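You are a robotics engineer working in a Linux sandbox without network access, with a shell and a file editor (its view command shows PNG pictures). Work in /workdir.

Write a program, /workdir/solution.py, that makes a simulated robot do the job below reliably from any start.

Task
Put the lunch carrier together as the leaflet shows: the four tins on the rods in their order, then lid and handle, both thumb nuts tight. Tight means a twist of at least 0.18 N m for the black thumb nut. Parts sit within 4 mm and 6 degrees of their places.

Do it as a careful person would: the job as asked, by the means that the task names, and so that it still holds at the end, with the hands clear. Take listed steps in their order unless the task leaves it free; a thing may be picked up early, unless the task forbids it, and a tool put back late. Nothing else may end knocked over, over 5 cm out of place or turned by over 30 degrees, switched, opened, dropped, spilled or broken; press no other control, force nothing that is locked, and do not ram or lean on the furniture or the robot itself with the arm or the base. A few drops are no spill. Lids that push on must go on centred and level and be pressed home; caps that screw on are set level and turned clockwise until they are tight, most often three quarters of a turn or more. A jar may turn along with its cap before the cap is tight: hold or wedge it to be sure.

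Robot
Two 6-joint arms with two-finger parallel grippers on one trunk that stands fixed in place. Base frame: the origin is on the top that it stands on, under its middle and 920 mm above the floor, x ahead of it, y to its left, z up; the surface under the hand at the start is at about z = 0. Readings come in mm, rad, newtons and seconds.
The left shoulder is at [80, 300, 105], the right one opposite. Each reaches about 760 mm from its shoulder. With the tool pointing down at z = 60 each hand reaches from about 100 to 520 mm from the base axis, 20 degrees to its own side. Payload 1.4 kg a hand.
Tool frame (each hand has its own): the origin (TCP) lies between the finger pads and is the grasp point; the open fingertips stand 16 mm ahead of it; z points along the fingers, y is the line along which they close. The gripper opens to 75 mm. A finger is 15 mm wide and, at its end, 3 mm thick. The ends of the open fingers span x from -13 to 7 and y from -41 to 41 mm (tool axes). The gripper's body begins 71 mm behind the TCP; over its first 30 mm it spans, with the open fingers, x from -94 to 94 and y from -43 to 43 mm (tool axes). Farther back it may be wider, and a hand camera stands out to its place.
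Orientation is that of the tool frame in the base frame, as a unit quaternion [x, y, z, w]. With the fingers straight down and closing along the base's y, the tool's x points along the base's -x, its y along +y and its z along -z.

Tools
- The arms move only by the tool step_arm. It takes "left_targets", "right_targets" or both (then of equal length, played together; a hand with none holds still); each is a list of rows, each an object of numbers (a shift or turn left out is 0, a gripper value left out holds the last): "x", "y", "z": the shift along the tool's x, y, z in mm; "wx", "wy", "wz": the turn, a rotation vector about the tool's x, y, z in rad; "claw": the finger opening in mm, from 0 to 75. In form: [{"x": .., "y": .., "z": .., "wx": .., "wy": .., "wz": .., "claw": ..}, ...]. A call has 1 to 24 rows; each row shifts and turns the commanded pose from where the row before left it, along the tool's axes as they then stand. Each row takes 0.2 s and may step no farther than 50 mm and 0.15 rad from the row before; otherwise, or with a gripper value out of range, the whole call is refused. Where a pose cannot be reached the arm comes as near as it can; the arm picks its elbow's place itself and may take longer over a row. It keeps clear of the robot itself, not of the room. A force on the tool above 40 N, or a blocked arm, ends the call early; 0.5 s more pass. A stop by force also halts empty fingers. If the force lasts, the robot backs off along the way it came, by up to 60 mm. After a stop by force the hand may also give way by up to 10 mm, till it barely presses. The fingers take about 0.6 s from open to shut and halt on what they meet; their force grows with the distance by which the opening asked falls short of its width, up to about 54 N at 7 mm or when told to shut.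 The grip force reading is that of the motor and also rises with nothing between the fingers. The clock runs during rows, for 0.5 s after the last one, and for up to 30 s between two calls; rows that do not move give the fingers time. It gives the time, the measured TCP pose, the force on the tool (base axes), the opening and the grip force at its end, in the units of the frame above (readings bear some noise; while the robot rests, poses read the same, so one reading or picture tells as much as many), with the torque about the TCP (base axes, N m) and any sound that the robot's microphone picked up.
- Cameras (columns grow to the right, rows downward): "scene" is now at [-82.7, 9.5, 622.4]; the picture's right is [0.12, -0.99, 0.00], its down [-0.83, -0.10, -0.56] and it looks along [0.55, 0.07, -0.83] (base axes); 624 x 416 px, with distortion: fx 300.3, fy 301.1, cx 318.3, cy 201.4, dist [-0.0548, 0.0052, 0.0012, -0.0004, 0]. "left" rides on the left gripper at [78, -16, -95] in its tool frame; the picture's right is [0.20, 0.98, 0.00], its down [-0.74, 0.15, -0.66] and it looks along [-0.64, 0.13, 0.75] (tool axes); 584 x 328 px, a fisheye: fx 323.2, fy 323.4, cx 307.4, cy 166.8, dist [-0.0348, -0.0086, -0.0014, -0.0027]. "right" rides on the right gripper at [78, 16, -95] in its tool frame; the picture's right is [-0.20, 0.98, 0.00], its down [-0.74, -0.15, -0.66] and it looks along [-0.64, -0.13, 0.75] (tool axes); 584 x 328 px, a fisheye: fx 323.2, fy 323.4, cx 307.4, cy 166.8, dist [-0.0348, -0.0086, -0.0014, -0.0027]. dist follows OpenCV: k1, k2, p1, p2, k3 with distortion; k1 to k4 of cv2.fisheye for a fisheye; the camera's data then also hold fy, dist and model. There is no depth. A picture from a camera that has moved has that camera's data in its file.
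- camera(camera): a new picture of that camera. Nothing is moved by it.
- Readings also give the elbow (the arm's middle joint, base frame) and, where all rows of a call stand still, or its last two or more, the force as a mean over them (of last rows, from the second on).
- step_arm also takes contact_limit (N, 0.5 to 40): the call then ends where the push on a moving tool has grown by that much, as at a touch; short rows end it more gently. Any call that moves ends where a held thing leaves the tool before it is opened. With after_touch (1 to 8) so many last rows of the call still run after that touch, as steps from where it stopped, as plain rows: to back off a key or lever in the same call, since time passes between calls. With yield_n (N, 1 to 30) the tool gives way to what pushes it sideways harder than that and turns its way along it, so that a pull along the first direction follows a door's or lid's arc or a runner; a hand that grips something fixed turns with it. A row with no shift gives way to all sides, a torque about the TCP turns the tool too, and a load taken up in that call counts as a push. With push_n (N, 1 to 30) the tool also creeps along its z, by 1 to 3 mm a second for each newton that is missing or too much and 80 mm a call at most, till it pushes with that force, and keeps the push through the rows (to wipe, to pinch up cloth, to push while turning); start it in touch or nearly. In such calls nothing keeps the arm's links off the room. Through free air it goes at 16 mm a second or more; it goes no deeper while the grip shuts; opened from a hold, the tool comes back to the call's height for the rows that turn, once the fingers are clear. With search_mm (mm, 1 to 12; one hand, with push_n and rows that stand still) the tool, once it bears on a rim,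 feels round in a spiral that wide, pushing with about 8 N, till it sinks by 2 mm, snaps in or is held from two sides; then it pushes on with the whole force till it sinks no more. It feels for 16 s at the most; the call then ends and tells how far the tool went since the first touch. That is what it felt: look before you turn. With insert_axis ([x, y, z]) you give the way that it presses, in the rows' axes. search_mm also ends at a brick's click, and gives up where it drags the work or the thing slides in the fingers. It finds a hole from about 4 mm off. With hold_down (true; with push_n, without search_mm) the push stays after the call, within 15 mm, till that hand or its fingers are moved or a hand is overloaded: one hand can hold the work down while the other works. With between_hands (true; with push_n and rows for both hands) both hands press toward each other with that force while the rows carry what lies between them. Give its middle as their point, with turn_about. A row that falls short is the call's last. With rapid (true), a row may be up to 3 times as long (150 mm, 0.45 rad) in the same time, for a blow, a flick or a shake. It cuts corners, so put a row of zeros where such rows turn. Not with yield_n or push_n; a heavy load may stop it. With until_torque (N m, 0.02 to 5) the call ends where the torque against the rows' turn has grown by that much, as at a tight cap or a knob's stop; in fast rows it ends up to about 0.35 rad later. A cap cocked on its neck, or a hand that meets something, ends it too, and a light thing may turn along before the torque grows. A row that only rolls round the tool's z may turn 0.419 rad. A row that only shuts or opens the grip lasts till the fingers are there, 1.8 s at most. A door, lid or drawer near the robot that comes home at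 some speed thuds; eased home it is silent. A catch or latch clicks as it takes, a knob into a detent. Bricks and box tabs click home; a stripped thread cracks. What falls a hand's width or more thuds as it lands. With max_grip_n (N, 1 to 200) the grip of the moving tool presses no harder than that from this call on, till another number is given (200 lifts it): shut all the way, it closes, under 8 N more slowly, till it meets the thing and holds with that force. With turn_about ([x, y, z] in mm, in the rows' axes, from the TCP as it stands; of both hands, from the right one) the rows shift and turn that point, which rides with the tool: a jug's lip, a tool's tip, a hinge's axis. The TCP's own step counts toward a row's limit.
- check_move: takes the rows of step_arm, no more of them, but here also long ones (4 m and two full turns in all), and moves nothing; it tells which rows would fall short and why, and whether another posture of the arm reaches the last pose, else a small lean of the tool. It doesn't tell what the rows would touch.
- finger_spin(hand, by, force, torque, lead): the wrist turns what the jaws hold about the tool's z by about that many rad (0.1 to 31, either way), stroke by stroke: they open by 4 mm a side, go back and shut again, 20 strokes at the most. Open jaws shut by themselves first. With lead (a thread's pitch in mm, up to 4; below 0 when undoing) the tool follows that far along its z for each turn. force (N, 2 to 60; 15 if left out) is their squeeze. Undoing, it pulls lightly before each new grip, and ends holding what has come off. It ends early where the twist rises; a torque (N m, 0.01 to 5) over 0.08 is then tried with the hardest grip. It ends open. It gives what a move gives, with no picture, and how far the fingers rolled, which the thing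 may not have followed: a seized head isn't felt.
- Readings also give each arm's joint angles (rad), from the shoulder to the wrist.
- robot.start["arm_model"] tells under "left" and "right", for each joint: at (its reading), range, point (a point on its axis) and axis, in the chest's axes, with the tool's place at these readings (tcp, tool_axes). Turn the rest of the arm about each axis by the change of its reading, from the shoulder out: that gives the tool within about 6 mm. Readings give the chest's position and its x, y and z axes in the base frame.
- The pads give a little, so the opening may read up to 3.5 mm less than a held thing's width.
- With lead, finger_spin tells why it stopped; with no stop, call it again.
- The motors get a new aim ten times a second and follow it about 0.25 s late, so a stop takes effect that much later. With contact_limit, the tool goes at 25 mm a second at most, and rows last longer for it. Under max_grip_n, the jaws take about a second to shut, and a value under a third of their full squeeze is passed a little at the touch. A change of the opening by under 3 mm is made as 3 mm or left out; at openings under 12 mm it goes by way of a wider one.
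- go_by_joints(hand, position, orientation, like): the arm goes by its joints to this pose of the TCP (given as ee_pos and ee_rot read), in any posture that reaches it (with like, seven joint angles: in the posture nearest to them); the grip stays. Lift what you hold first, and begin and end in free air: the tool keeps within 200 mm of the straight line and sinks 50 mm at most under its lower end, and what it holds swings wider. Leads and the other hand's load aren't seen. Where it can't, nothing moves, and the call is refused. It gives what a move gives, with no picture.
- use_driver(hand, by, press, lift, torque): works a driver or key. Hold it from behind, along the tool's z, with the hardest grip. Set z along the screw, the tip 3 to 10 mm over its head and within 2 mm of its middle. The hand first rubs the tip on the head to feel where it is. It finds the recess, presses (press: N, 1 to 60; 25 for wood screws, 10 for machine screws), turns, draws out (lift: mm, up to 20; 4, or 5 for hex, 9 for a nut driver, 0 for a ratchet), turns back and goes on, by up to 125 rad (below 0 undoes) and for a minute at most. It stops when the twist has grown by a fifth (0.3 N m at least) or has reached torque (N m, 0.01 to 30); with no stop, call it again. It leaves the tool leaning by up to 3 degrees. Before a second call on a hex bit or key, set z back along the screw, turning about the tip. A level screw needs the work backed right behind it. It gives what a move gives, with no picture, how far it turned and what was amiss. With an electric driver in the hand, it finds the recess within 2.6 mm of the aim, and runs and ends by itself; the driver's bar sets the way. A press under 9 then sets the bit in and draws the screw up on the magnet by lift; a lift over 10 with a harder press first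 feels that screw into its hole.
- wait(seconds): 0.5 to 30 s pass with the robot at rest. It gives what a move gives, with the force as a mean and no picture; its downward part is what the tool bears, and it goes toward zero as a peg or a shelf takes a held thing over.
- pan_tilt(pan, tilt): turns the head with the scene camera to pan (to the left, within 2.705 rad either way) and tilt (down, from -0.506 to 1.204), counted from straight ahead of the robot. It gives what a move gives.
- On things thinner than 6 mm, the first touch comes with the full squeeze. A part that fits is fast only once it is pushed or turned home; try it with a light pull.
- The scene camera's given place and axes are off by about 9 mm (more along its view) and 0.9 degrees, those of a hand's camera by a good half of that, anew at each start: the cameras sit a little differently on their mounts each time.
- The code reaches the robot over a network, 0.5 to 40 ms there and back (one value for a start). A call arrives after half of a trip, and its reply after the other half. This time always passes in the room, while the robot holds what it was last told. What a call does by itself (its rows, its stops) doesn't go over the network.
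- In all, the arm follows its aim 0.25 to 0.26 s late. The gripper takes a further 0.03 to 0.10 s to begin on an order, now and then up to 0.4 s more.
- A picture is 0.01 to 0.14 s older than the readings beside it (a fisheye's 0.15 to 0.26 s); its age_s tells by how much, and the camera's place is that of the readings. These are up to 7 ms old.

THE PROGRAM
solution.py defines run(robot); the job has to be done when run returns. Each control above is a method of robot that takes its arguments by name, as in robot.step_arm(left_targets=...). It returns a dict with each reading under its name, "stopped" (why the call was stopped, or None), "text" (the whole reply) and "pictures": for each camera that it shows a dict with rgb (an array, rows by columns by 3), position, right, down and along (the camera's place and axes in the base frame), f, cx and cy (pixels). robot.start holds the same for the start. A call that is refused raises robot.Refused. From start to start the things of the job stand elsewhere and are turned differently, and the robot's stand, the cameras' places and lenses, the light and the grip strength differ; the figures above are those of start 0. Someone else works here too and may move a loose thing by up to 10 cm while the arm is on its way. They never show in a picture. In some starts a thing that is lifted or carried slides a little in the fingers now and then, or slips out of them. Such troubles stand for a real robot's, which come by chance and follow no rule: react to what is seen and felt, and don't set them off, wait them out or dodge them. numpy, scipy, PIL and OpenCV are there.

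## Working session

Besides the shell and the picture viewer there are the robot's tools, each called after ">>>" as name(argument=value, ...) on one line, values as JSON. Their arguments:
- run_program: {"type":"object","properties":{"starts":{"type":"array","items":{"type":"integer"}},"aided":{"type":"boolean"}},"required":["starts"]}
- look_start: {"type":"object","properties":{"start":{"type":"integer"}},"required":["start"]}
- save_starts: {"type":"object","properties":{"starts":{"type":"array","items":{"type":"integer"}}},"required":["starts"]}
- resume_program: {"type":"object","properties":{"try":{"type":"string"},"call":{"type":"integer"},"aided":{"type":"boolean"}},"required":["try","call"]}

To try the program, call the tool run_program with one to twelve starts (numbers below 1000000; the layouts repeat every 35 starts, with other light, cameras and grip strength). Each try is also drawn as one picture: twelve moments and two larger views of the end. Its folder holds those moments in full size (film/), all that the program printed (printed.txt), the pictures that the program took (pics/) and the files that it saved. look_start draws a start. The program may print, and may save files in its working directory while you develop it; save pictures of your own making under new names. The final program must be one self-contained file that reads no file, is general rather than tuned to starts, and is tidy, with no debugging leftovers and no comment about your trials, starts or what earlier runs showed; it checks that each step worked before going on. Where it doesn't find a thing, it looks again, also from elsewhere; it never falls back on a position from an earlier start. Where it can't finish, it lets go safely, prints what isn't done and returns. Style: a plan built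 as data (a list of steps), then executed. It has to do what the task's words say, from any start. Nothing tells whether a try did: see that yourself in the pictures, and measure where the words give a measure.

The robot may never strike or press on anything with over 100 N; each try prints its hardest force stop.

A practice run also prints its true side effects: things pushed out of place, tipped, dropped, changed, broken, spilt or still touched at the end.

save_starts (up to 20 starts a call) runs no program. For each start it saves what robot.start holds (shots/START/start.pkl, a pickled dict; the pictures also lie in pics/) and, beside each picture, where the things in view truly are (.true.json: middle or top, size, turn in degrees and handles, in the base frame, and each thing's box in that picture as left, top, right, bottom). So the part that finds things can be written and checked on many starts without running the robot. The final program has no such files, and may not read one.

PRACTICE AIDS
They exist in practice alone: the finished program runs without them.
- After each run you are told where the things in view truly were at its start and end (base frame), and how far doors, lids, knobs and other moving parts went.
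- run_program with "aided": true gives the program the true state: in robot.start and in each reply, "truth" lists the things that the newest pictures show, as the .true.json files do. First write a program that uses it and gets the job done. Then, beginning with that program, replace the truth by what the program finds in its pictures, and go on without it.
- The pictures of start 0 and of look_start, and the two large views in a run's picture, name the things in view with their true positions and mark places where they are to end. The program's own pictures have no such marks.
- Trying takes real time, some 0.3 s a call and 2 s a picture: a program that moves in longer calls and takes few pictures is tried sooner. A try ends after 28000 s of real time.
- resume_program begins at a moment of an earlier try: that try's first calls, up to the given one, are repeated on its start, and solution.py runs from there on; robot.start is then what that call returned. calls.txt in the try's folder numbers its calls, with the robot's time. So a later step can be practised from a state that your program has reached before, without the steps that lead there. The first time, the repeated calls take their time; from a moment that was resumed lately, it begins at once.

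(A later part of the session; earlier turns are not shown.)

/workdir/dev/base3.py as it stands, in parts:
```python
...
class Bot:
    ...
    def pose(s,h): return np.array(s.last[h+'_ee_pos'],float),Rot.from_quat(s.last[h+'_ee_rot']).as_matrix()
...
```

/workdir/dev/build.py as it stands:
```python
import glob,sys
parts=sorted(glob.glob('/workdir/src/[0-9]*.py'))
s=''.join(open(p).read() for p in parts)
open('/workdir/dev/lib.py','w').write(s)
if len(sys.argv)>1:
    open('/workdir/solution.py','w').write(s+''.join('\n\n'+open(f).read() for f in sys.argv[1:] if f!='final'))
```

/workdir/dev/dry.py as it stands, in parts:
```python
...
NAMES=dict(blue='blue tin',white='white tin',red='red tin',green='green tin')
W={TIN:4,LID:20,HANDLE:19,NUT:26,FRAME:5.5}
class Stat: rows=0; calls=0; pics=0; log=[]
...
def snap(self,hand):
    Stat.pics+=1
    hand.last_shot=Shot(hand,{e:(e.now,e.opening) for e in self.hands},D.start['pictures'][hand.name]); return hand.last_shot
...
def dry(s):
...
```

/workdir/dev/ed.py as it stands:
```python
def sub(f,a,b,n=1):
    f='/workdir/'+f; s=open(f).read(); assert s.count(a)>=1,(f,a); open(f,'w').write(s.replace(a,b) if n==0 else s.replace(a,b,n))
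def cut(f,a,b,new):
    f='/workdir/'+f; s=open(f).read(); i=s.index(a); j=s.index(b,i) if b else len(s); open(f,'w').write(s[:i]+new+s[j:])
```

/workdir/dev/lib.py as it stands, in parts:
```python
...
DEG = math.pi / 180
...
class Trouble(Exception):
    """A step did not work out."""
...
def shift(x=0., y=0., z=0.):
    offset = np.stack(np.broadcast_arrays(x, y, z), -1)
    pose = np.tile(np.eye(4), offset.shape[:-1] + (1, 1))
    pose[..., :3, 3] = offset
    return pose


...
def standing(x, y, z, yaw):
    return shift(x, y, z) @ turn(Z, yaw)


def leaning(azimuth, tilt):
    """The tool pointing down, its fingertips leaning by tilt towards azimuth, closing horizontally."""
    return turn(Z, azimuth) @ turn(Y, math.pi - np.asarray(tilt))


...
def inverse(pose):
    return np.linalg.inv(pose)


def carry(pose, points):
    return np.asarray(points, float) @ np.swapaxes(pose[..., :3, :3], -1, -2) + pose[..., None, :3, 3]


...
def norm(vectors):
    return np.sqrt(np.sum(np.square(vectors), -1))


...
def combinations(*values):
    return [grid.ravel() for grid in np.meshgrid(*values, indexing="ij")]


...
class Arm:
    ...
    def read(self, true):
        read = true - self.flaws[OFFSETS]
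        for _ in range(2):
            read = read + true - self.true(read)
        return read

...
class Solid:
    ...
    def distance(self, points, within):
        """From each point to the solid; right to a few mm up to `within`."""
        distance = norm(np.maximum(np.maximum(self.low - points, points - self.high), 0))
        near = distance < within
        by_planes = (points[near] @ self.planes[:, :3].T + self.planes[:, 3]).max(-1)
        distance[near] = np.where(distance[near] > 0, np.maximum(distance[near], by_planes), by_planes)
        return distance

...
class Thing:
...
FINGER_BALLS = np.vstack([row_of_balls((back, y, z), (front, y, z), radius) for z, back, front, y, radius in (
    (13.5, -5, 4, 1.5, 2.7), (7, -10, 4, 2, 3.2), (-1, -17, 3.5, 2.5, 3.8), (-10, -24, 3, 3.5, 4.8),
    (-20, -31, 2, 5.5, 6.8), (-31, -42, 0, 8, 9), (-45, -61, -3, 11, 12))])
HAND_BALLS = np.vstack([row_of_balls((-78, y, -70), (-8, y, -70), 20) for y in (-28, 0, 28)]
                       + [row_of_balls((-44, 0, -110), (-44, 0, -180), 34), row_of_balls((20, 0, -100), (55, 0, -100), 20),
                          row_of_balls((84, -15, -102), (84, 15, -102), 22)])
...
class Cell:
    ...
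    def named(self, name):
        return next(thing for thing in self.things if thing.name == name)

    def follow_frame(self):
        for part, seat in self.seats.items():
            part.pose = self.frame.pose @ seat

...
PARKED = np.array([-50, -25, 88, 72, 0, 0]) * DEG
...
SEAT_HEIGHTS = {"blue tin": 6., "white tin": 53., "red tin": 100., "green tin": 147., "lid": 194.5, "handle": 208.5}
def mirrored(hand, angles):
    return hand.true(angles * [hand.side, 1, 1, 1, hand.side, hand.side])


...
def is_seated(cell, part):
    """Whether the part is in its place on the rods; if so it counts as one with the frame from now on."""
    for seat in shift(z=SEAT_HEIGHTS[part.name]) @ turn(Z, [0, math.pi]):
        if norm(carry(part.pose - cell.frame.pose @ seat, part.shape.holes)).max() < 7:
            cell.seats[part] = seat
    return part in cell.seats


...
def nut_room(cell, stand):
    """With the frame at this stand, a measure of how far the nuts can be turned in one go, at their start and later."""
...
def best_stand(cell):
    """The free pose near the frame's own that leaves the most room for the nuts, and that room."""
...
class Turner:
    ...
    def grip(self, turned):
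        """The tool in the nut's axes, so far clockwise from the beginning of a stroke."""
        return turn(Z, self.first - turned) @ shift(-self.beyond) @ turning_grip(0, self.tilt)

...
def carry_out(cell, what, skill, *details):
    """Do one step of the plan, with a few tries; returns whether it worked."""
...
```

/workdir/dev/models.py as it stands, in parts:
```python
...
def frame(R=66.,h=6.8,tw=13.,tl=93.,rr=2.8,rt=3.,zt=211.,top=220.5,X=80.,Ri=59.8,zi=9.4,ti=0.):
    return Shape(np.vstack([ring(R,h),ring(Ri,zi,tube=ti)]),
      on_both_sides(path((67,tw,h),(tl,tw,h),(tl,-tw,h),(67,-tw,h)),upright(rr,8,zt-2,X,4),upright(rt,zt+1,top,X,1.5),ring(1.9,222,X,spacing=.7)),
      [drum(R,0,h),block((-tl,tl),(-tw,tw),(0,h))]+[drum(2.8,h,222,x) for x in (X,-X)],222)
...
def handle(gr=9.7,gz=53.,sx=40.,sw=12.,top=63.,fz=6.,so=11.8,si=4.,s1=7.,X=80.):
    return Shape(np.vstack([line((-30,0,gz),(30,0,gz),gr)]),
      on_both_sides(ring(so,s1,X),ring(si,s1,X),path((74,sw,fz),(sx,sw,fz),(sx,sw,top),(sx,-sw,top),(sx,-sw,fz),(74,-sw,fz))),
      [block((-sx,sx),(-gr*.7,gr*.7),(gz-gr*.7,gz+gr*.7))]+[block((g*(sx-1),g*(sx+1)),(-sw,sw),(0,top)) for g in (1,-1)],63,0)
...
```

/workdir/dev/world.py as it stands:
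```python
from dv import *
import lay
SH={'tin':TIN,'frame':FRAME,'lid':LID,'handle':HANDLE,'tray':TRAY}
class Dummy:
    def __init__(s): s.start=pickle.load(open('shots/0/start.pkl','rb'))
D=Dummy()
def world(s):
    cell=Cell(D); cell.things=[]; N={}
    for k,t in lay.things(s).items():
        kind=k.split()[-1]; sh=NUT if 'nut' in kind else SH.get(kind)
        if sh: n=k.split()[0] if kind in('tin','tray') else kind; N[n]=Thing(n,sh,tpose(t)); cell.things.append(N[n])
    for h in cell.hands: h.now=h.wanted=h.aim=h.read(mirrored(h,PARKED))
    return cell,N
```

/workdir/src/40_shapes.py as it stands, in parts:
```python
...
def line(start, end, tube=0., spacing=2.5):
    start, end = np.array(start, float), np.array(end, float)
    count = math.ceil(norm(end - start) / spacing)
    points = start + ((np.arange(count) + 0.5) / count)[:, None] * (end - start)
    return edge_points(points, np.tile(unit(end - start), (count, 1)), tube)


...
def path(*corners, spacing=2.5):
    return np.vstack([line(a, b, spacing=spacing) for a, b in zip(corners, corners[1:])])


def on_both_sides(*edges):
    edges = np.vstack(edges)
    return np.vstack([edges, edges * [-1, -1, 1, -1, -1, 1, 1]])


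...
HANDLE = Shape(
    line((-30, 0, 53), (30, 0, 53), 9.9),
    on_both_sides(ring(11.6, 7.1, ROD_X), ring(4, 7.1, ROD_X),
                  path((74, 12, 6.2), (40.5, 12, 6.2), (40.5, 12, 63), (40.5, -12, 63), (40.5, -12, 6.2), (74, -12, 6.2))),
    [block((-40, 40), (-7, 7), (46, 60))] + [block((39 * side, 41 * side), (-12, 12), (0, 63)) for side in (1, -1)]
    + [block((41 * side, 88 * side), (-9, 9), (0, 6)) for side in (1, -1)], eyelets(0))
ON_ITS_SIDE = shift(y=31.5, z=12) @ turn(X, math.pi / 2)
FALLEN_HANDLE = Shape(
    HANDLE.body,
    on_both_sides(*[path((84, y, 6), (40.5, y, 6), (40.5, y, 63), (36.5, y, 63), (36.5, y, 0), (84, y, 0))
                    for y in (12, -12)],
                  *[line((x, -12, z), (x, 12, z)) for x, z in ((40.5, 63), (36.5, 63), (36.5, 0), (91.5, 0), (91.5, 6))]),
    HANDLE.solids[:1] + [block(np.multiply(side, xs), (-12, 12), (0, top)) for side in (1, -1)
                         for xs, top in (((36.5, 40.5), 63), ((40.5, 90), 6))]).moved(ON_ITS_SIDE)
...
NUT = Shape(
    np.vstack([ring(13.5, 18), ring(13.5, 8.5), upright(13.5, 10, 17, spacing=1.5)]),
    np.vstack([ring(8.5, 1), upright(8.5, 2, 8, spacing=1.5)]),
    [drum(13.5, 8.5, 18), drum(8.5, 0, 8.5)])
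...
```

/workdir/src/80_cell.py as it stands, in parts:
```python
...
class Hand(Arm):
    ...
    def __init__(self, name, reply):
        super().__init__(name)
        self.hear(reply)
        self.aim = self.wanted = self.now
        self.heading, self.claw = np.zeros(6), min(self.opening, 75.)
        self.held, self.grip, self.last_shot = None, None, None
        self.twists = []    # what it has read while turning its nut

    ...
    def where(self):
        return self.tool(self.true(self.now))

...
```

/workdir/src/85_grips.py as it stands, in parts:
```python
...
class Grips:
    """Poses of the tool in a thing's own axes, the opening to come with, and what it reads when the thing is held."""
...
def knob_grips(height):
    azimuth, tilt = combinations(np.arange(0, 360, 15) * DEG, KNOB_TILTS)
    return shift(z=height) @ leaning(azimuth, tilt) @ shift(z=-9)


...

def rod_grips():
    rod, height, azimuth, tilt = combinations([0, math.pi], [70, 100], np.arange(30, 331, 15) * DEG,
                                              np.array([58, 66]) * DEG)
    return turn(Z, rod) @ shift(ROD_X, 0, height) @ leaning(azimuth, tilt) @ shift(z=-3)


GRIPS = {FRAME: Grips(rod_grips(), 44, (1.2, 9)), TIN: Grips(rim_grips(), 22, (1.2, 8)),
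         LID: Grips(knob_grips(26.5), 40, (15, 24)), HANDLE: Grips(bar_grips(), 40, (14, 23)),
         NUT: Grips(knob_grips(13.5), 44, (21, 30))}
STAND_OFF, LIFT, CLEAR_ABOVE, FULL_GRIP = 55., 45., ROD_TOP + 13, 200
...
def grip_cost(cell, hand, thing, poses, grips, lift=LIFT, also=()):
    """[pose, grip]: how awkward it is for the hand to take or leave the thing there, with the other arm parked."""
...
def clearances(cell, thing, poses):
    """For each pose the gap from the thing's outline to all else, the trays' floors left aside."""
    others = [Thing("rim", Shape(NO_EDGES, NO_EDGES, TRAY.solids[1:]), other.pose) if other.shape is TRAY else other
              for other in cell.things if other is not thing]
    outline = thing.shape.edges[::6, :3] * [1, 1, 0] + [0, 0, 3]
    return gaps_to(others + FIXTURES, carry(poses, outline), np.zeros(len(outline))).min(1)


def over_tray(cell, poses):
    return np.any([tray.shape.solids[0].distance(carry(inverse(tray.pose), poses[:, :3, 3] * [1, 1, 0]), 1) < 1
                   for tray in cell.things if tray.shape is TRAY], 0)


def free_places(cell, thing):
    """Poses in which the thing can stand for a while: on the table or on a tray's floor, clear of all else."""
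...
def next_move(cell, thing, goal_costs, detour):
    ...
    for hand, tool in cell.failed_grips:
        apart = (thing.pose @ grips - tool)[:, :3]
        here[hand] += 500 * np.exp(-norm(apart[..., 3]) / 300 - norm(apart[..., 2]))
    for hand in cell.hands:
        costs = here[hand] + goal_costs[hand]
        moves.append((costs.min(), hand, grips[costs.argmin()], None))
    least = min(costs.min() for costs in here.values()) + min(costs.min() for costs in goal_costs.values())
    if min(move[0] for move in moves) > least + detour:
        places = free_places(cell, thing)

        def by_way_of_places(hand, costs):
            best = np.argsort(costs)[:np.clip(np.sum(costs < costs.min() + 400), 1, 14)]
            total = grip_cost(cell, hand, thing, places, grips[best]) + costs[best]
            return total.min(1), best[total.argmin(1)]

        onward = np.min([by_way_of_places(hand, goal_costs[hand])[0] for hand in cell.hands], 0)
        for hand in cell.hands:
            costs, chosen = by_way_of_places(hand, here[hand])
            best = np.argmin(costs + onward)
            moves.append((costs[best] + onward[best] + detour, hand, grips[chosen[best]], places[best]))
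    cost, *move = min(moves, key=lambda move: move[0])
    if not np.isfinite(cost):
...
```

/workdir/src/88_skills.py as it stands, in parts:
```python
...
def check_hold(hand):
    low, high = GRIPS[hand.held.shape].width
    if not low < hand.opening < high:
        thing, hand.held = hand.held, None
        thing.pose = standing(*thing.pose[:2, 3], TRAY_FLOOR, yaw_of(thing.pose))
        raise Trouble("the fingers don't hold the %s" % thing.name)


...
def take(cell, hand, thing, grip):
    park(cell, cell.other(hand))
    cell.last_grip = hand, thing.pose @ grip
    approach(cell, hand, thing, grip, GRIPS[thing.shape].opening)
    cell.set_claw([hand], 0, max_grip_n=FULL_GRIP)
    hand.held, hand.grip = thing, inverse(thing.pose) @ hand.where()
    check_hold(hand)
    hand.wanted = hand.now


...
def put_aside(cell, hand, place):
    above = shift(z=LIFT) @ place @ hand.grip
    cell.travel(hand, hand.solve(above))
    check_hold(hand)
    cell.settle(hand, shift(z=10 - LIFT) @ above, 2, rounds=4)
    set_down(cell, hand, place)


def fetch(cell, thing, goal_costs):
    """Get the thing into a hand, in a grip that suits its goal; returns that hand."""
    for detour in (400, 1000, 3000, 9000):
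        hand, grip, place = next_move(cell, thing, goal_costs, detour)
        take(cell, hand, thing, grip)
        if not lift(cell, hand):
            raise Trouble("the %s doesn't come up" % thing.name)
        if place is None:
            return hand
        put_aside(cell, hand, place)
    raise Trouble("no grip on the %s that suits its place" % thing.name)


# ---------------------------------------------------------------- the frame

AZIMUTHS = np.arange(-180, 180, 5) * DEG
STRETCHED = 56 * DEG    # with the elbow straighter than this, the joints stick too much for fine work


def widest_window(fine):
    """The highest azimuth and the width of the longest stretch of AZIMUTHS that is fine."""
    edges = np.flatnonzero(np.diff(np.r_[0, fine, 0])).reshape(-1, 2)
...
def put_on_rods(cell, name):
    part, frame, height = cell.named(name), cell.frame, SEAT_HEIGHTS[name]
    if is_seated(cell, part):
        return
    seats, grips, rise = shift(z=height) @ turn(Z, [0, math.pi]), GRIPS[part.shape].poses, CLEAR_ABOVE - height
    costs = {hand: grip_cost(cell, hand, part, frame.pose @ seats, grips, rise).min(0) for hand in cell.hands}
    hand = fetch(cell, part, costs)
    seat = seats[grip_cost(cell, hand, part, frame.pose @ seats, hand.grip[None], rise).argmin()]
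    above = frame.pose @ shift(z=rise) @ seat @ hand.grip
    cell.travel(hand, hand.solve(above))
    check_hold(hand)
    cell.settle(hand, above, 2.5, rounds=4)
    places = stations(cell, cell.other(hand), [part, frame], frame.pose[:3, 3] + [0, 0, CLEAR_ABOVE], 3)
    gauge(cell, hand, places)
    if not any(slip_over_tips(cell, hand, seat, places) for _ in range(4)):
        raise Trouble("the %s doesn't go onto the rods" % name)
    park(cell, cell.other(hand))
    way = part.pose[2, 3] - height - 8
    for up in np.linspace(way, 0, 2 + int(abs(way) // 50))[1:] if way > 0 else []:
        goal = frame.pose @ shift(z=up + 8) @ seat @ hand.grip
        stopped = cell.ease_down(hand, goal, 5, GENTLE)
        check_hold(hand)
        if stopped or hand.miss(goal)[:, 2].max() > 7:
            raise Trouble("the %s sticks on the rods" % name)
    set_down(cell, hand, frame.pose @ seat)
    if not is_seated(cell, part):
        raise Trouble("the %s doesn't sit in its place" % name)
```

View /workdir/dev/m1.png

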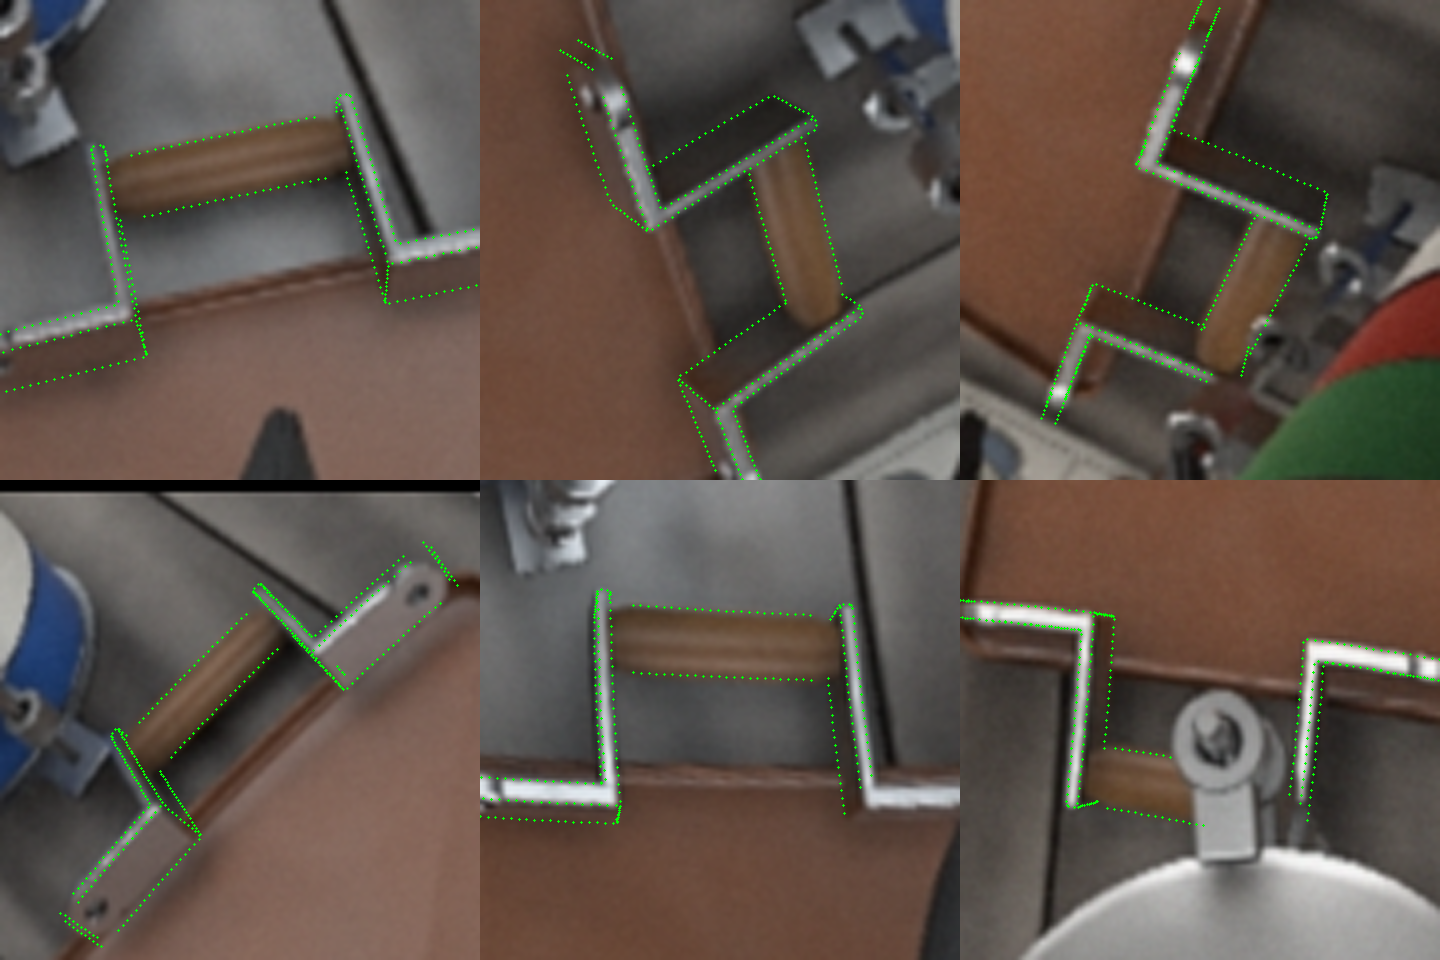

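```bash
cd /workdir; export OMP_NUM_THREADS=1; PYTHONPATH=dev python3 - <<'E'
from ed import *
f='src/40_shapes.py'
sub(f,'''    on_both_sides(*[path((84, y, 6), (40.5, y, 6), (40.5, y, 63), (36.5, y, 63), (36.5, y, 0), (84, y, 0))
                    for y in (12, -12)],
                  *[line((x, -12, z), (x, 12, z)) for x, z in ((40.5, 63), (36.5, 63), (36.5, 0), (91.5, 0), (91.5, 6))]),
''','''    on_both_sides(*[path((78, y, 6), (40.5, y, 6), (40.5, y, 63), (36.5, y, 63), (36.5, y, 0), (78, y, 0))
                    for y in (12, -12)],
                  *[line((x, -12, z), (x, 12, z)) for x, z in ((40.5, 63), (36.5, 63), (36.5, 0))]),
''',1)
f='src/85_grips.py'
sub(f,'''def rod_grips():
''','''def plate_grips():
    x, azimuth, tilt = combinations([38.5, -38.5], [math.pi / 2, -math.pi / 2], np.arange(-50, 51, 10) * DEG)
    fingertips = shift(x, 6 + 11 * np.sin(azimuth) * np.sin(tilt), 8 + 6 * np.abs(np.sin(tilt)))
    return fingertips @ leaning(azimuth, tilt) @ shift(z=-16)


def rod_grips():
''',1)
sub(f,'''         NUT: Grips(knob_grips(13.5), 44, (21, 30))}''','''         FALLEN_HANDLE: Grips(plate_grips(), 22, (0.6, 6)), NUT: Grips(knob_grips(13.5), 44, (21, 30))}''',1)
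f='src/80_cell.py'
sub(f,'''        self.held, self.grip, self.last_shot = None, None, None
''','''        self.held, self.grip, self.width = None, None, None    # a thing, the tool in its axes, the openings that hold it
        self.last_shot = None
''',1)
f='src/88_skills.py'
sub(f,'''    low, high = GRIPS[hand.held.shape].width
''','''    low, high = hand.width
''',1)
sub(f,'''    hand.held, hand.grip = thing, inverse(thing.pose) @ hand.where()
''','''    hand.held, hand.grip, hand.width = thing, inverse(thing.pose) @ hand.where(), GRIPS[thing.shape].width
''',1)
sub(f,'''def fetch(cell, thing, goal_costs):
''','''def put_nearby(cell, hand):
    thing = hand.held
    places = free_places(cell, thing)
    costs = grip_cost(cell, hand, thing, places, hand.grip[None])[:, 0] + 2 * norm((places - thing.pose)[:, :2, 3])
    if not np.isfinite(costs).any():
        raise Trouble("no place to put the %s down" % thing.name)
    put_aside(cell, hand, places[costs.argmin()])


def fetch(cell, thing, goal_costs):
''',1)
sub(f,'''    raise Trouble("no grip on the %s that suits its place" % thing.name)
''','''    raise Trouble("no grip on the %s that suits its place" % thing.name)


def stand_up(cell, handle):
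    """Set the handle on its feet again after it has fallen over."""
    upright = free_places(cell, Thing(handle.name, HANDLE, handle.pose)) @ inverse(ON_ITS_SIDE)
    costs = {hand: grip_cost(cell, hand, handle, upright, GRIPS[FALLEN_HANDLE].poses) for hand in cell.hands}
    hand = fetch(cell, handle, {hand: np.sort(own, 0)[5] for hand, own in costs.items()})
    handle.shape, handle.pose, hand.grip = HANDLE, handle.pose @ ON_ITS_SIDE, inverse(ON_ITS_SIDE) @ hand.grip
    put_nearby(cell, hand)
''',1)
sub(f,'''    if is_seated(cell, part):
        return
    seats,''','''    if part.shape is FALLEN_HANDLE:
        stand_up(cell, part)
    if is_seated(cell, part):
        return
    seats,''',1)
f='src/95_plan.py'
sub(f,'''    places = free_places(cell, thing)
    costs = grip_cost(cell, hand, thing, places, hand.grip[None])[:, 0] + 2 * norm((places - thing.pose)[:, :2, 3])
    if not np.isfinite(costs).any():
        raise Trouble("no place to put the %s down" % thing.name)
    put_aside(cell, hand, places[costs.argmin()])
''','''    put_nearby(cell, hand)
''',1)
E
python3 dev/build.py; cat dev/dry3.py; cat dev/wrap.py | head -80; cat dev/nutexp.py
```

```text
# dry run with the plan's retries
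from dry import *
def dry3(s):
    cell,N=world(s); Stat.rows=Stat.calls=Stat.pics=0; Stat.log=[]; t0=time.time(); D.Refused=KeyError
    for t in cell.things: t.name=NAMES.get(t.name,t.name)
    cell.frame=N['frame']
    for h in cell.hands: h.claw=h.opening=20; snap(cell,h)
    lib.print=lambda *a: Stat.log.append('<'+' '.join(map(str,a))+'>') if a[0]!='Done:' else None
    def nuts(cell): T=go_to_nuts(cell); Stat.log+=['W%d'%(T[0].width/DEG+.5)]
    for step in PLAN[1:-2]+[('nuts',nuts),PLAN[-1]]:
        if not carry_out(cell,*step): Stat.log.append('FAIL'); break
    print(s,cell.frame.pose[:2,3].round().astype(int),' '.join(Stat.log),'| %ds robot %ds cpu'%(Stat.rows*.2+Stat.calls*.5,time.time()-t0),flush=True)
for s in sys.argv[1:]: dry3(int(s))
import sys, os, pickle, time, traceback, copy, json
sys.path.insert(0,'/workdir/dev')
import lib
from lib import *
np.set_printoptions(precision=2,suppress=True,linewidth=200)
def ps(T): return '(%.1f %.1f %.1f yaw %.2f tilt %.2f)'%(*T[:3,3],yaw_of(T)/DEG,tilt_of(T)/DEG)
SHAPES={n:getattr(lib,n) for n in ('TIN','FRAME','LID','HANDLE','NUT','TRAY','UNSEEN')}
class Pk(pickle.Pickler):
    def persistent_id(s,o):
        for n,v in SHAPES.items():
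            if o is v: return n
        if isinstance(o,Rec): return 'ROBOT'
class Un(pickle.Unpickler):
    def persistent_load(s,n): return SHAPES.get(n)
def off(t,F):
    p=carry(inverse(F.pose)@t.pose,t.shape.holes); return (p-np.sign(p[:,:1])*[80,0,0]-[0,0,222]).ravel()
def dump(o,f):
    with open(f,'wb') as h: Pk(h).dump(o)
def load(f):
    with open(f,'rb') as h: L=Un(h).load()
    if isinstance(L,dict) and 'log' in L:
        import glob
        F=sorted((p for p in glob.glob(os.path.dirname(f)+'/pics/*.png') if '/000_' not in p),key=lambda p:int(p.split('/')[-1].split('_')[0])); N=[e[0] for e in L['log'] if e[1]=='camera']
        L['pics']=dict(zip(N[::-1],F[::-1]))
    return L
def extra(r): return [l for l in r['text'].split('\n') if not l.startswith(('hardest press','left_','right_','chest','head','time','left joints','right joints'))]
class Rec:
    def __init__(s,robot,n=0): s.r=robot; s.start=robot.start; s.Refused=robot.Refused; s.n=n; s.log=[]; s.cell=None; s.truth={}; s.nuts={}; s.last=robot.start; s.fits=[]; s.t0=time.time()
    def __getattr__(s,name):
        if name.startswith('__'): raise AttributeError(name)
        def f(**kw):
            r=getattr(s.r,name)(**kw); s.n+=1
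            for t in r.get('truth') or []:
                s.truth[t['name']]=t
                if 'nut' in t['name'] and t['centre'][2]>200:
                    k=[k for k,o in s.nuts.items() if norm(np.subtract(o['centre'],t['centre']))<60]; s.nuts[k[0] if k else len(s.nuts)]=t
            if 'left_ee_pos' in r:
                s.last=r
                if [l for l in extra(r) if not l.startswith('stops so far')]: print('   [%d]'%s.n,extra(r))
            st={h.name:(h.aim.copy(),h.wanted.copy(),h.heading.copy(),h.lead(h.wanted),h.held and h.held.name) for h in s.cell.hands} if s.cell else None
            s.log.append((s.n,name,{k:(len(v) if k.endswith('targets') else v) for k,v in kw.items()},{k:v for k,v in r.items() if k not in('pictures','text')},st)); return r
        return f
    def ck(s,tag=''):
        for h in s.cell.hands:
            if h.last_shot: h.last_shot.kept_gradients=None
        dump(s.cell,f'ck_{s.n}.pkl'); print('== checkpoint',s.n,tag,'t=%.0f real=%.0f cpu=%.0f mem=%d'%(s.last['time_s'],time.time()-s.t0,time.process_time(),__import__('resource').getrusage(0).ru_maxrss//1024))
def begin(robot,resume=None):
    R=Rec(robot)
    if resume: R.n=resume[1]; cell=load('/workdir/runs/%s/ck_%d.pkl'%resume); cell.robot=R
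    else: cell=Cell(R)
    R.cell=cell; fit0=lib.best_fit
    def fit(shots,loose,things,*a,**kw):
        b=copy.copy(things); S=[copy.copy(x) for x in shots]; TT=[copy.copy(t) for t in things]; P=[t.pose for t in loose]
        for x in S: x.kept_gradients=x.rgb=None
        ok=fit0(shots,loose,things,*a,**kw)
        R.fits.append(dict(n=R.n,shots=S,things=TT,loose={TT[things.index(t)]:v for t,v in loose.items()},args=a,kw=kw,after=[t.pose for t in loose],cams=[x.pose for x in shots],support=[t.support for t in loose]))
        for t,p in zip(loose,P): d=step_between(p,t.pose); print('   fit#%d [%d] %s %s moved'%(len(R.fits)-1,R.n,t.name,ps(t.pose)),(d[:3]/DEG).round(1),d[3:].round(1),'sup %.2f %.2f %.2f'%(*t.support,t.seen),'' if ok else 'NO',off(t,cell.frame).round(1) if len(loose)>1 and t.shape is not FRAME else '')
        return ok
    lib.best_fit=fit; sn=Cell.snap
    def snap(c,h): s=sn(c,h); s.number=R.n; return s
    Cell.snap=snap
    return R,cell
def finish(R): dump(dict(log=R.log,fits=R.fits),'log.pkl'); print(' '*2100)
def named(cell,n): return [t for t in cell.things if t.name==n][0]
def state(R,h,tag=''): print('  ',tag,'[%d]'%R.n,'miss',step_between(h.meant(),h.where())*[1/DEG,1/DEG,1/DEG,1,1,1],'F',R.last[h.name+'_force'],'T',R.last[h.name+'_torque'],'open',h.opening)
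def main(robot,body,resume=None):
    R,cell=begin(robot,resume)
    try: body(R,cell)
    except Exception: traceback.print_exc(file=sys.stdout)
    finish(R)
def tru(R,tag='',what=('nut',),cam='scene'):
    r=R.camera(camera=cam)
    print('  T',tag,[(t['name'][-5:],t['centre'],t['yaw'],t['tilt']) for t in r.get('truth') or [] if any(w in t['name'] for w in what)])
from wrap import *
import re
def start_no(): 
    m=re.findall(r'start(\d+)',os.getcwd()); return int(m[-1]) if m else 0
def hook(R):
    rg,st,gt,tw=lib.regrip,lib.stroke,lib.go_to_nuts,Turner.twist; rec={}
    def truth(): return ' '.join('(%.0f %.0f %.0f y%.0f t%.0f)'%(*t['centre'],t['yaw'],t['tilt']) for t in sorted(R.nuts.values(),key=lambda t:-t['centre'][1]))
    def twist(t):
        v=tw(t); rec.setdefault(t.hand.name[0],[]).append('%d:%d'%(round(t.turned(t.hand.where())/DEG),round(100*v))); return v
    def regrip(cell,T):
        rg(cell,T)
        print('  G [%d]'%R.n,' | '.join('%s left%.2f b%.1f off%s o%.1f'%(t.hand.name[0],t.turns_left(),t.beyond,(t.place-t.home)[:2,3].round(1),t.hand.opening) for t in T),'yaw %.1f'%(yaw_of(cell.frame.pose)/DEG%180),'TRUE',truth())
    def stroke(cell,T,hands,limit,*a):
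        cell.T=T; rec.clear()
        if min(t.turns_left() for t in T)<0.3: R.ck('stroke')
        r=st(cell,T,hands,limit,*a); print('  S [%d] lim %.2f'%(R.n,limit),' | '.join(k+' '+' '.join(v) for k,v in sorted(rec.items())),'-> loose',[h.name[0] for h in r]); return r
    def go(cell):
        T=gt(cell); print('turners',[(t.hand.name,round(t.tilt/DEG),round(t.first/DEG),round(t.width/DEG)) for t in T]); return T
    lib.regrip,lib.stroke,lib.go_to_nuts,Turner.twist=regrip,stroke,go,twist
def whole(R,cell,first=0):
    hook(R)
    for step in lib.PLAN[first:]:
        ok=carry_out(cell,*step); R.ck(step[0])
        if not ok: carry_out(cell,'let go',lib.clear_hands); print('NOT DONE'); return
    print('base',[np.median(h.twists[:10]).round(2) for h in cell.hands])
```

```bash
cd /workdir; export OMP_NUM_THREADS=1; sed -i "s/'HANDLE','NUT'/'HANDLE','FALLEN_HANDLE','NUT'/" dev/wrap.py; cat dev/dry.py; cat > dev/t75.py <<'E'
from wrap import *
G=GRIPS[FALLEN_HANDLE]
for op in (22,4):
  f=FINGER_BALLS+[0,op/2,0,0]; B=np.vstack([f,f*[1,-1,1,1],HAND_BALLS])
  for k,g in enumerate(G.poses[:22]):
    P=np.vstack([carry(g@shift(z=-b),B[:,:3]) for b in (0,10,20)]); r=np.tile(B[:,3],3)
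    print(op,k,[round((s.distance(P,1e3*np.ones(len(P)))-r).min(),1) for s in FALLEN_HANDLE.solids[:3]],'table',round((P[:,2]-r).min(),1))
E
python3 dev/t75.py | sed 's/np.float64//g'
```

```text
# kinematic dry run over the layouts
import os,time,traceback
from world import *
import lib
NAMES=dict(blue='blue tin',white='white tin',red='red tin',green='green tin')
W={TIN:4,LID:20,HANDLE:19,NUT:26,FRAME:5.5}
class Stat: rows=0; calls=0; pics=0; log=[]
def call(self,rows,**o):
    Stat.calls+=1; Stat.rows+=len(list(rows.values())[0])
    for h in self.hands:
        h.now=h.wanted
        h.opening=h.claw if h.claw>0 else (W[h.held.shape] if h.held else h.opening)
        if h.held: h.held.pose=h.where()@inverse(h.grip)
    return dict(stopped=None,text='')
def snap(self,hand):
    Stat.pics+=1
    hand.last_shot=Shot(hand,{e:(e.now,e.opening) for e in self.hands},D.start['pictures'][hand.name]); return hand.last_shot
def bf(shots,loose,things,*a):
    for t in loose: t.support=(1,1); t.seen=1
    return True
def sd(cell,hand,pose):
    cell.slide(hand,shift(z=-2)@pose@hand.grip,GENTLE); hand.held.pose=pose; lib.let_go(cell,hand)
def ct(cell,hand,side,places,first,width,aside):
    Stat.log.append('w%d'%(width/DEG+.5))
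    at=lambda gap,az=first: on_rod(cell.frame.pose,side,ROD_TOP+gap,az)@hand.grip
    cell.slide(hand,at(-3),3); cell.drive({hand:hand.solve(at(-3,first-np.linspace(0,width,12)))},10); return True
pa=lib.put_aside; pk=lib.take
def put(cell,hand,place): Stat.log.append('aside'); pa(cell,hand,place)
def tk(cell,hand,thing,grip):
    Stat.log.append(thing.name[:2]+':'+hand.name[0]); ch=lib.check_hold; lib.check_hold=lambda h:None; pk(cell,hand,thing,grip); lib.check_hold=ch; hand.opening=W[thing.shape]
Cell.call=call; Cell.snap=snap; lib.best_fit=bf; lib.set_down=sd; lib.catch_thread=ct; lib.put_aside=put; lib.take=tk; Hand.learn=lambda s,x:None
lib.look_again=lambda cell:[park(cell,h) for h in cell.hands]
r0=Room.route
def route(self,a,b,ch):
    t=time.time(); w,m=r0(self,a,b,ch)
    if m<17 or time.time()-t>8: Stat.log.append('[m%d %ds %s]'%(m,time.time()-t,traceback.extract_stack()[-3].name))
    return w,m
Room.route=route
def dry(s):
    cell,N=world(s); Stat.rows=Stat.calls=Stat.pics=0; Stat.log=[]; t0=time.time()
    for t in cell.things: t.name=NAMES.get(t.name,t.name)
    cell.frame=N['frame']
    for h in cell.hands: h.claw=h.opening=20; snap(cell,h)
    try:
        Stat.log.append('R%d'%round(nut_room(cell,cell.frame.pose)/DEG)); set_up_frame(cell); Stat.log.append('R%d y%d'%(round(nut_room(cell,cell.frame.pose)/DEG),yaw_of(cell.frame.pose)/DEG%180))
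        if os.environ.get('ONLY'): raise Trouble('')
        for n,z in (('blue tin',6),('white tin',53),('red tin',100),('green tin',147),('lid',194.5),('handle',208.5)): put_on_rods(cell,n); cell.follow_frame()
        for side in(-1,1): start_nut(cell,side)
        T=go_to_nuts(cell); Stat.log+=['%s t%d %d'%(t.hand.name[0],t.tilt/DEG+.5,round(t.first/DEG)) for t in T]+['W%d'%(T[0].width/DEG+.5)]
    except Trouble as e: Stat.log.append('FAIL '+str(e)+' '+'>'.join(f.name for f in traceback.extract_tb(e.__traceback__)[1:]))
    print(s,cell.frame.pose[:2,3].round().astype(int),' '.join(Stat.log),'| %ds robot %d pics %ds cpu'%(Stat.rows*.2+Stat.calls*.5,Stat.pics,time.time()-t0),flush=True)
if __name__=='__main__':
    for s in sys.argv[1:]: dry(int(s))
22 0 [(8.7), (7.7), (-6.9)] table -11.9
22 1 [(9.3), (7.7), (-6.4)] table 7.4
22 2 [(10.1), (7.7), (-4.6)] table 8.0
22 3 [(11.1), (7.7), (-2.3)] table 8.0
22 4 [(12.4), (7.7), (-2.1)] table 7.9
22 5 [(13.3), (7.7), (-1.1)] table 7.8
22 6 [(13.4), (7.8), (2.3)] table 8.1
22 7 [(12.4), (7.7), (5.8)] table 8.3
22 8 [(11.3), (7.7), (6.6)] table 8.5
22 9 [(9.0), (7.7), (7.4)] table 8.5
22 10 [(5.9), (7.7), (7.1)] table 2.1
22 11 [(-10.7), (7.7), (7.7)] table -11.9
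22 12 [(-7.5), (7.7), (8.3)] table 7.4
22 13 [(-2.3), (7.7), (9.1)] table 8.0
22 14 [(-1.0), (7.7), (10.1)] table 8.0
22 15 [(0.9), (7.7), (11.4)] table 7.9
22 16 [(3.1), (7.7), (12.2)] table 7.8
22 17 [(7.1), (7.8), (11.3)] table 8.1
22 18 [(7.6), (7.7), (10.1)] table 8.3
22 19 [(8.7), (7.7), (7.6)] table 8.5
22 20 [(8.5), (7.7), (4.8)] table 8.5
22 21 [(8.1), (7.7), (2.0)] table 2.1
4 0 [(8.7), (-1.3), (-6.9)] table -11.9
4 1 [(9.3), (-1.3), (-6.4)] table 7.4
4 2 [(10.1), (-1.3), (-4.6)] table 8.0
4 3 [(11.1), (-1.3), (-2.3)] table 8.0
4 4 [(12.4), (-1.3), (-2.1)] table 7.9
4 5 [(13.3), (-1.2), (-1.1)] table 7.8
4 6 [(13.4), (-1.2), (2.3)] table 8.1
4 7 [(12.4), (-1.2), (5.8)] table 8.3
4 8 [(11.3), (-1.3), (6.6)] table 8.5
4 9 [(9.0), (-1.3), (7.4)] table 8.5
4 10 [(5.9), (-1.3), (7.1)] table 2.1
4 11 [(-10.7), (-1.3), (7.7)] table -11.9
4 12 [(-7.5), (-1.3), (8.3)] table 7.4
4 13 [(-2.3), (-1.3), (9.1)] table 8.0
4 14 [(-1.0), (-1.3), (10.1)] table 8.0
4 15 [(0.9), (-1.3), (11.4)] table 7.9
4 16 [(3.1), (-1.2), (12.2)] table 7.8
4 17 [(7.1), (-1.2), (11.3)] table 8.1
4 18 [(7.6), (-1.2), (10.1)] table 8.3
4 19 [(8.7), (-1.3), (7.6)] table 8.5
4 20 [(8.5), (-1.3), (4.8)] table 8.5
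4 21 [(8.1), (-1.3), (2.0)] table 2.1
```

```bash
cd /workdir; export OMP_NUM_THREADS=1; PYTHONPATH=dev python3 - <<'E'
from ed import *
f='src/85_grips.py'
sub(f,'''    x, azimuth, tilt = combinations([38.5, -38.5], [math.pi / 2, -math.pi / 2], np.arange(-50, 51, 10) * DEG)
    fingertips = shift(x, 6 + 11 * np.sin(azimuth) * np.sin(tilt), 8 + 6 * np.abs(np.sin(tilt)))
    return fingertips @ leaning(azimuth, tilt) @ shift(z=-16)
''','''    x, side, tilt = combinations([38.5, -38.5], [1, -1], np.arange(-33, 48, 16) * DEG)
    fingertips = shift(x, 7 + side * (12 * np.sin(tilt) - 6), 8 + 6 * np.abs(np.sin(tilt)))
    return fingertips @ leaning(side * math.pi / 2, tilt) @ shift(z=-16)
''',1)
E
python3 dev/build.py; sed -i 's/poses\[:22\]/poses[:12]/; s/for op in (22,4)/for op in (22,)/' dev/t75.py; python3 dev/t75.py | sed 's/np.float64//g'
sed -i 's/W={TIN:4,/W={FALLEN_HANDLE:3,TIN:4,/' dev/dry.py
python3 - <<'E'
import re
s=open('/workdir/dev/dry.py').read()
s=s.replace("(W[h.held.shape] if h.held else h.opening)","h.opening")
open('/workdir/dev/dry.py','w').write(s)
E
cat > dev/t76.py <<'E'
# fallen handle at random poses: kinematic dry run
from dry import *
def one(k):
    rng=np.random.default_rng(k); s=int(rng.integers(35))
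    cell,N=world(s); Stat.log=[]; t0=time.time(); D.Refused=KeyError
    for t in cell.things: t.name=NAMES.get(t.name,t.name)
    cell.frame=N['frame']
    for h in cell.hands: h.claw=h.opening=20; snap(cell,h); h.now=h.wanted=h.aim=h.read(mirrored(h,PARKED))
    if nut_room(cell,cell.frame.pose)<47*DEG: cell.frame.pose=best_stand(cell)[0]
    for n in list(SEAT_HEIGHTS)[:5]: cell.seats[cell.named(n)]=shift(z=SEAT_HEIGHTS[n])
    cell.follow_frame(); H=cell.named('handle'); p0=H.pose[:2,3]; H.shape=FALLEN_HANDLE
    while True:
        P=standing(*(p0+rng.uniform(0,.5)*(cell.frame.pose[:2,3]-p0)+rng.normal(0,30,2)),0,rng.uniform(0,2*math.pi))[None]
        P[over_tray(cell,P),2,3]=4
        if clearances(cell,H,P)[0]>2: break
    H.pose=P[0]; lib.print=lambda *a: Stat.log.append('<'+' '.join(map(str,a))+'>') if a[0]!='Done:' else None
    lib.TRIES=2
    ok=carry_out(cell,'handle',put_on_rods,'handle')
    print(k,s,ps(P[0]),'OK' if ok else 'FAIL',' '.join(Stat.log),'%ds'%(time.time()-t0),flush=True)
for k in range(*map(int,sys.argv[1:])): one(k)
E
(timeout 500 python3 dev/t76.py 0 10 > /tmp/a.txt 2>&1 &  timeout 500 python3 dev/t76.py 10 20 > /tmp/b.txt 2>&1; wait); cat /tmp/a.txt /tmp/b.txt | cut -c1-260
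```

```text
22 0 [(4.3), (7.7), (-7.5)] table 7.9
22 1 [(6.2), (7.7), (-1.2)] table 8.0
22 2 [(8.2), (7.7), (3.7)] table 7.8
22 3 [(8.6), (7.7), (7.5)] table 8.2
22 4 [(7.3), (7.7), (11.2)] table 8.5
22 5 [(4.7), (7.7), (11.4)] table 8.5
22 6 [(-3.8), (7.7), (1.3)] table 7.9
22 7 [(3.8), (7.7), (3.2)] table 8.0
22 8 [(8.1), (7.7), (5.2)] table 7.8
22 9 [(13.0), (7.7), (4.1)] table 8.2
22 10 [(14.9), (7.7), (2.4)] table 8.5
22 11 [(14.4), (7.7), (-0.9)] table 8.5
0 29 (429.7 108.6 0.0 yaw -164.30 tilt 0.00) OK ha:r aside ha:l aside ha:l 7s
1 16 (433.4 -77.9 0.0 yaw 112.26 tilt 0.00) OK ha:r aside ha:l aside ha:l 9s
2 29 (400.0 -55.1 4.0 yaw -143.96 tilt 0.00) OK ha:r aside ha:l aside ha:l aside ha:l 12s
3 28 (466.1 -98.5 4.0 yaw 155.03 tilt 0.00) OK ha:r aside ha:l aside ha:l aside ha:l 14s
4 25 (427.6 29.8 0.0 yaw 179.23 tilt 0.00) OK ha:r aside ha:l aside ha:l 15s
5 23 (411.9 -168.1 4.0 yaw 161.48 tilt 0.00) OK ha:r aside ha:l aside ha:l 7s
6 15 (389.0 -157.4 4.0 yaw 98.74 tilt 0.00) OK ha:r aside ha:l aside ha:l aside ha:l 25s
7 33 (422.5 -85.0 4.0 yaw 139.55 tilt 0.00) OK ha:r aside ha:l aside ha:l aside ha:l 15s
8 25 (461.3 -24.6 4.0 yaw 66.50 tilt 0.00) OK ha:r aside ha:l aside ha:l 15s
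9 14 (464.9 -162.3 4.0 yaw 171.98 tilt 0.00) OK ha:r aside ha:l aside ha:l 9s
10 27 (389.6 -127.0 4.0 yaw 98.12 tilt 0.00) OK ha:r aside ha:l aside ha:l aside ha:l 19s
11 4 (401.1 -62.5 4.0 yaw 11.91 tilt 0.00) OK ha:r aside ha:l aside ha:l aside ha:l 14s
12 21 (399.6 -15.0 0.0 yaw 38.47 tilt 0.00) OK ha:r aside ha:l aside ha:r aside ha:l 23s
13 31 (385.4 -116.1 4.0 yaw 89.38 tilt 0.00) OK ha:r aside ha:l aside ha:l 10s
14 5 (391.9 -186.3 4.0 yaw -129.13 tilt 0.00) OK ha:r aside ha:l aside ha:r 16s
15 32 (431.0 -171.7 4.0 yaw 168.57 tilt 0.00) OK ha:r aside ha:l aside ha:r 16s
16 18 (442.4 -164.9 4.0 yaw -138.85 tilt 0.00) OK ha:r aside ha:l aside ha:l 19s
17 25 (458.7 -147.5 4.0 yaw 30.15 tilt 0.00) OK ha:r aside ha:l aside ha:l 15s
18 31 (425.0 -96.0 4.0 yaw 45.25 tilt 0.00) OK ha:r aside ha:l aside ha:l 10s
19 20 (356.8 44.4 4.0 yaw 158.16 tilt 0.00) OK ha:l aside ha:l 13s
```

```bash
cd /workdir; export OMP_NUM_THREADS=1; PYTHONPATH=dev python3 - <<'E'
from ed import *
f='src/85_grips.py'
sub(f,"np.arange(-33, 48, 16) * DEG)","np.arange(-1, 48, 12) * DEG)",1)
sub(f,"7 + side * (12 * np.sin(tilt) - 6), 8 + 6 * np.abs(np.sin(tilt)))","6 + side * (7 * np.sin(tilt) - 6), 8 + 6 * np.sin(tilt))",1)
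E
python3 dev/build.py; sed -i 's/poses\[:12\]/poses[:10]/' dev/t75.py; python3 dev/t75.py | sed 's/np.float64//g'
sed -i "s/def put(cell,hand,place): Stat.log.append('aside')/def put(cell,hand,place): Stat.log.append('aside'+('L' if hand.held.shape is FALLEN_HANDLE else ''))/" dev/dry.py
(timeout 550 python3 dev/t76.py 0 20 > /tmp/a.txt 2>&1 &  timeout 550 python3 dev/t76.py 20 40 > /tmp/b.txt 2>&1; wait); cat /tmp/a.txt /tmp/b.txt | cut -c1-200
```

```text
22 0 [(7.3), (7.7), (4.5)] table 7.6
22 1 [(7.0), (7.8), (8.1)] table 8.1
22 2 [(5.5), (7.7), (12.4)] table 8.4
22 3 [(3.5), (7.7), (15.3)] table 8.5
22 4 [(1.3), (7.7), (16.1)] table 8.5
22 5 [(7.1), (7.7), (6.3)] table 7.6
22 6 [(11.7), (7.8), (4.4)] table 8.1
22 7 [(15.2), (7.7), (2.4)] table 8.4
22 8 [(17.0), (7.7), (0.2)] table 8.5
22 9 [(17.1), (7.7), (-1.9)] table 8.5
0 29 (429.7 108.6 0.0 yaw -164.30 tilt 0.00) OK ha:r asideL ha:l aside ha:l 13s
1 16 (433.4 -77.9 0.0 yaw 112.26 tilt 0.00) OK ha:r asideL ha:l aside ha:l 9s
2 29 (400.0 -55.1 4.0 yaw -143.96 tilt 0.00) OK ha:r asideL ha:l aside ha:l 11s
3 28 (466.1 -98.5 4.0 yaw 155.03 tilt 0.00) OK ha:r asideL ha:l aside ha:r aside ha:l 17s
4 25 (427.6 29.8 0.0 yaw 179.23 tilt 0.00) OK ha:r asideL ha:l aside ha:l 18s
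5 23 (411.9 -168.1 4.0 yaw 161.48 tilt 0.00) OK ha:r asideL ha:l aside ha:l 10s
6 15 (389.0 -157.4 4.0 yaw 98.74 tilt 0.00) OK ha:r asideL ha:l aside ha:l aside ha:l 29s
7 33 (422.5 -85.0 4.0 yaw 139.55 tilt 0.00) OK ha:r asideL ha:l aside ha:l aside ha:l 20s
8 25 (461.3 -24.6 4.0 yaw 66.50 tilt 0.00) OK ha:r asideL ha:l aside ha:l 19s
9 14 (464.9 -162.3 4.0 yaw 171.98 tilt 0.00) OK ha:r asideL ha:l aside ha:l 14s
10 27 (389.6 -127.0 4.0 yaw 98.12 tilt 0.00) OK ha:r asideL ha:l aside ha:l aside ha:l 18s
11 4 (401.1 -62.5 4.0 yaw 11.91 tilt 0.00) OK ha:r aside ha:l 9s
12 21 (399.6 -15.0 0.0 yaw 38.47 tilt 0.00) OK ha:r asideL ha:l aside ha:l 24s
13 31 (385.4 -116.1 4.0 yaw 89.38 tilt 0.00) OK ha:r asideL ha:l aside ha:l 12s
14 5 (391.9 -186.3 4.0 yaw -129.13 tilt 0.00) OK ha:r asideL ha:l aside ha:r 22s
15 32 (431.0 -171.7 4.0 yaw 168.57 tilt 0.00) OK ha:r asideL ha:l aside ha:l aside ha:l 21s
16 18 (442.4 -164.9 4.0 yaw -138.85 tilt 0.00) OK ha:r asideL ha:l aside ha:l 28s
17 25 (458.7 -147.5 4.0 yaw 30.15 tilt 0.00) OK ha:r asideL ha:l aside ha:l 21s
18 31 (425.0 -96.0 4.0 yaw 45.25 tilt 0.00) OK ha:r asideL ha:l aside ha:l 9s
19 20 (356.8 44.4 4.0 yaw 158.16 tilt 0.00) OK ha:l aside ha:l 15s
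20 31 (381.5 -94.0 4.0 yaw -110.14 tilt 0.00) OK ha:r asideL ha:l aside ha:l 8s
21 10 (449.1 46.2 4.0 yaw 73.08 tilt 0.00) OK ha:l asideL ha:l aside ha:l 14s
22 26 (415.6 -133.2 4.0 yaw 165.36 tilt 0.00) OK ha:r asideL ha:l aside ha:l 10s
23 1 (402.0 10.4 4.0 yaw -124.80 tilt 0.00) OK ha:l asideL ha:l aside ha:l 17s
24 13 (417.7 -28.3 0.0 yaw 11.14 tilt 0.00) OK ha:r aside ha:r aside ha:l 22s
25 17 (405.0 -119.3 4.0 yaw 0.73 tilt 0.00) OK ha:r asideL ha:l aside ha:l 17s
26 30 (362.6 2.6 0.0 yaw -17.74 tilt 0.00) FAIL <Could not handle: no way to bring the handle to its place> <Could not handle: no way to bring the handle to its place> 1s
27 0 (433.5 -30.2 4.0 yaw -127.06 tilt 0.00) OK ha:r asideL ha:l aside ha:l aside ha:l 25s
28 23 (405.1 -168.8 4.0 yaw -168.26 tilt 0.00) OK ha:r asideL ha:l aside ha:l 9s
29 32 (435.3 -153.2 4.0 yaw 8.44 tilt 0.00) OK ha:r asideL ha:l aside ha:r 19s
30 3 (424.9 -75.7 4.0 yaw -78.23 tilt 0.00) OK ha:r asideL ha:l aside ha:l 21s
31 19 (444.3 2.5 4.0 yaw -116.13 tilt 0.00) OK ha:r asideL ha:l aside ha:l 14s
32 30 (367.8 -140.7 4.0 yaw -141.20 tilt 0.00) OK ha:r asideL ha:l aside ha:l 15s
33 30 (404.7 -141.9 4.0 yaw 144.41 tilt 0.00) OK ha:r asideL ha:l aside ha:l aside ha:l 16s
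34 2 (404.3 -141.8 4.0 yaw 139.56 tilt 0.00) OK ha:r asideL ha:l aside ha:r aside ha:l 18s
35 3 (449.1 -104.9 4.0 yaw 174.87 tilt 0.00) OK ha:r asideL ha:l aside ha:l aside ha:l 20s
36 13 (443.0 -78.8 4.0 yaw 88.58 tilt 0.00) OK ha:r asideL ha:l aside ha:l aside ha:l 21s
37 5 (462.6 -191.5 4.0 yaw -102.10 tilt 0.00) OK ha:r asideL ha:l aside ha:l aside ha:l 26s
38 8 (321.3 37.7 4.0 yaw -172.15 tilt 0.00) OK ha:r asideL ha:l aside ha:l 13s
39 34 (401.6 0.2 4.0 yaw 178.48 tilt 0.00) OK ha:r asideL ha:l aside ha:l 17s
```

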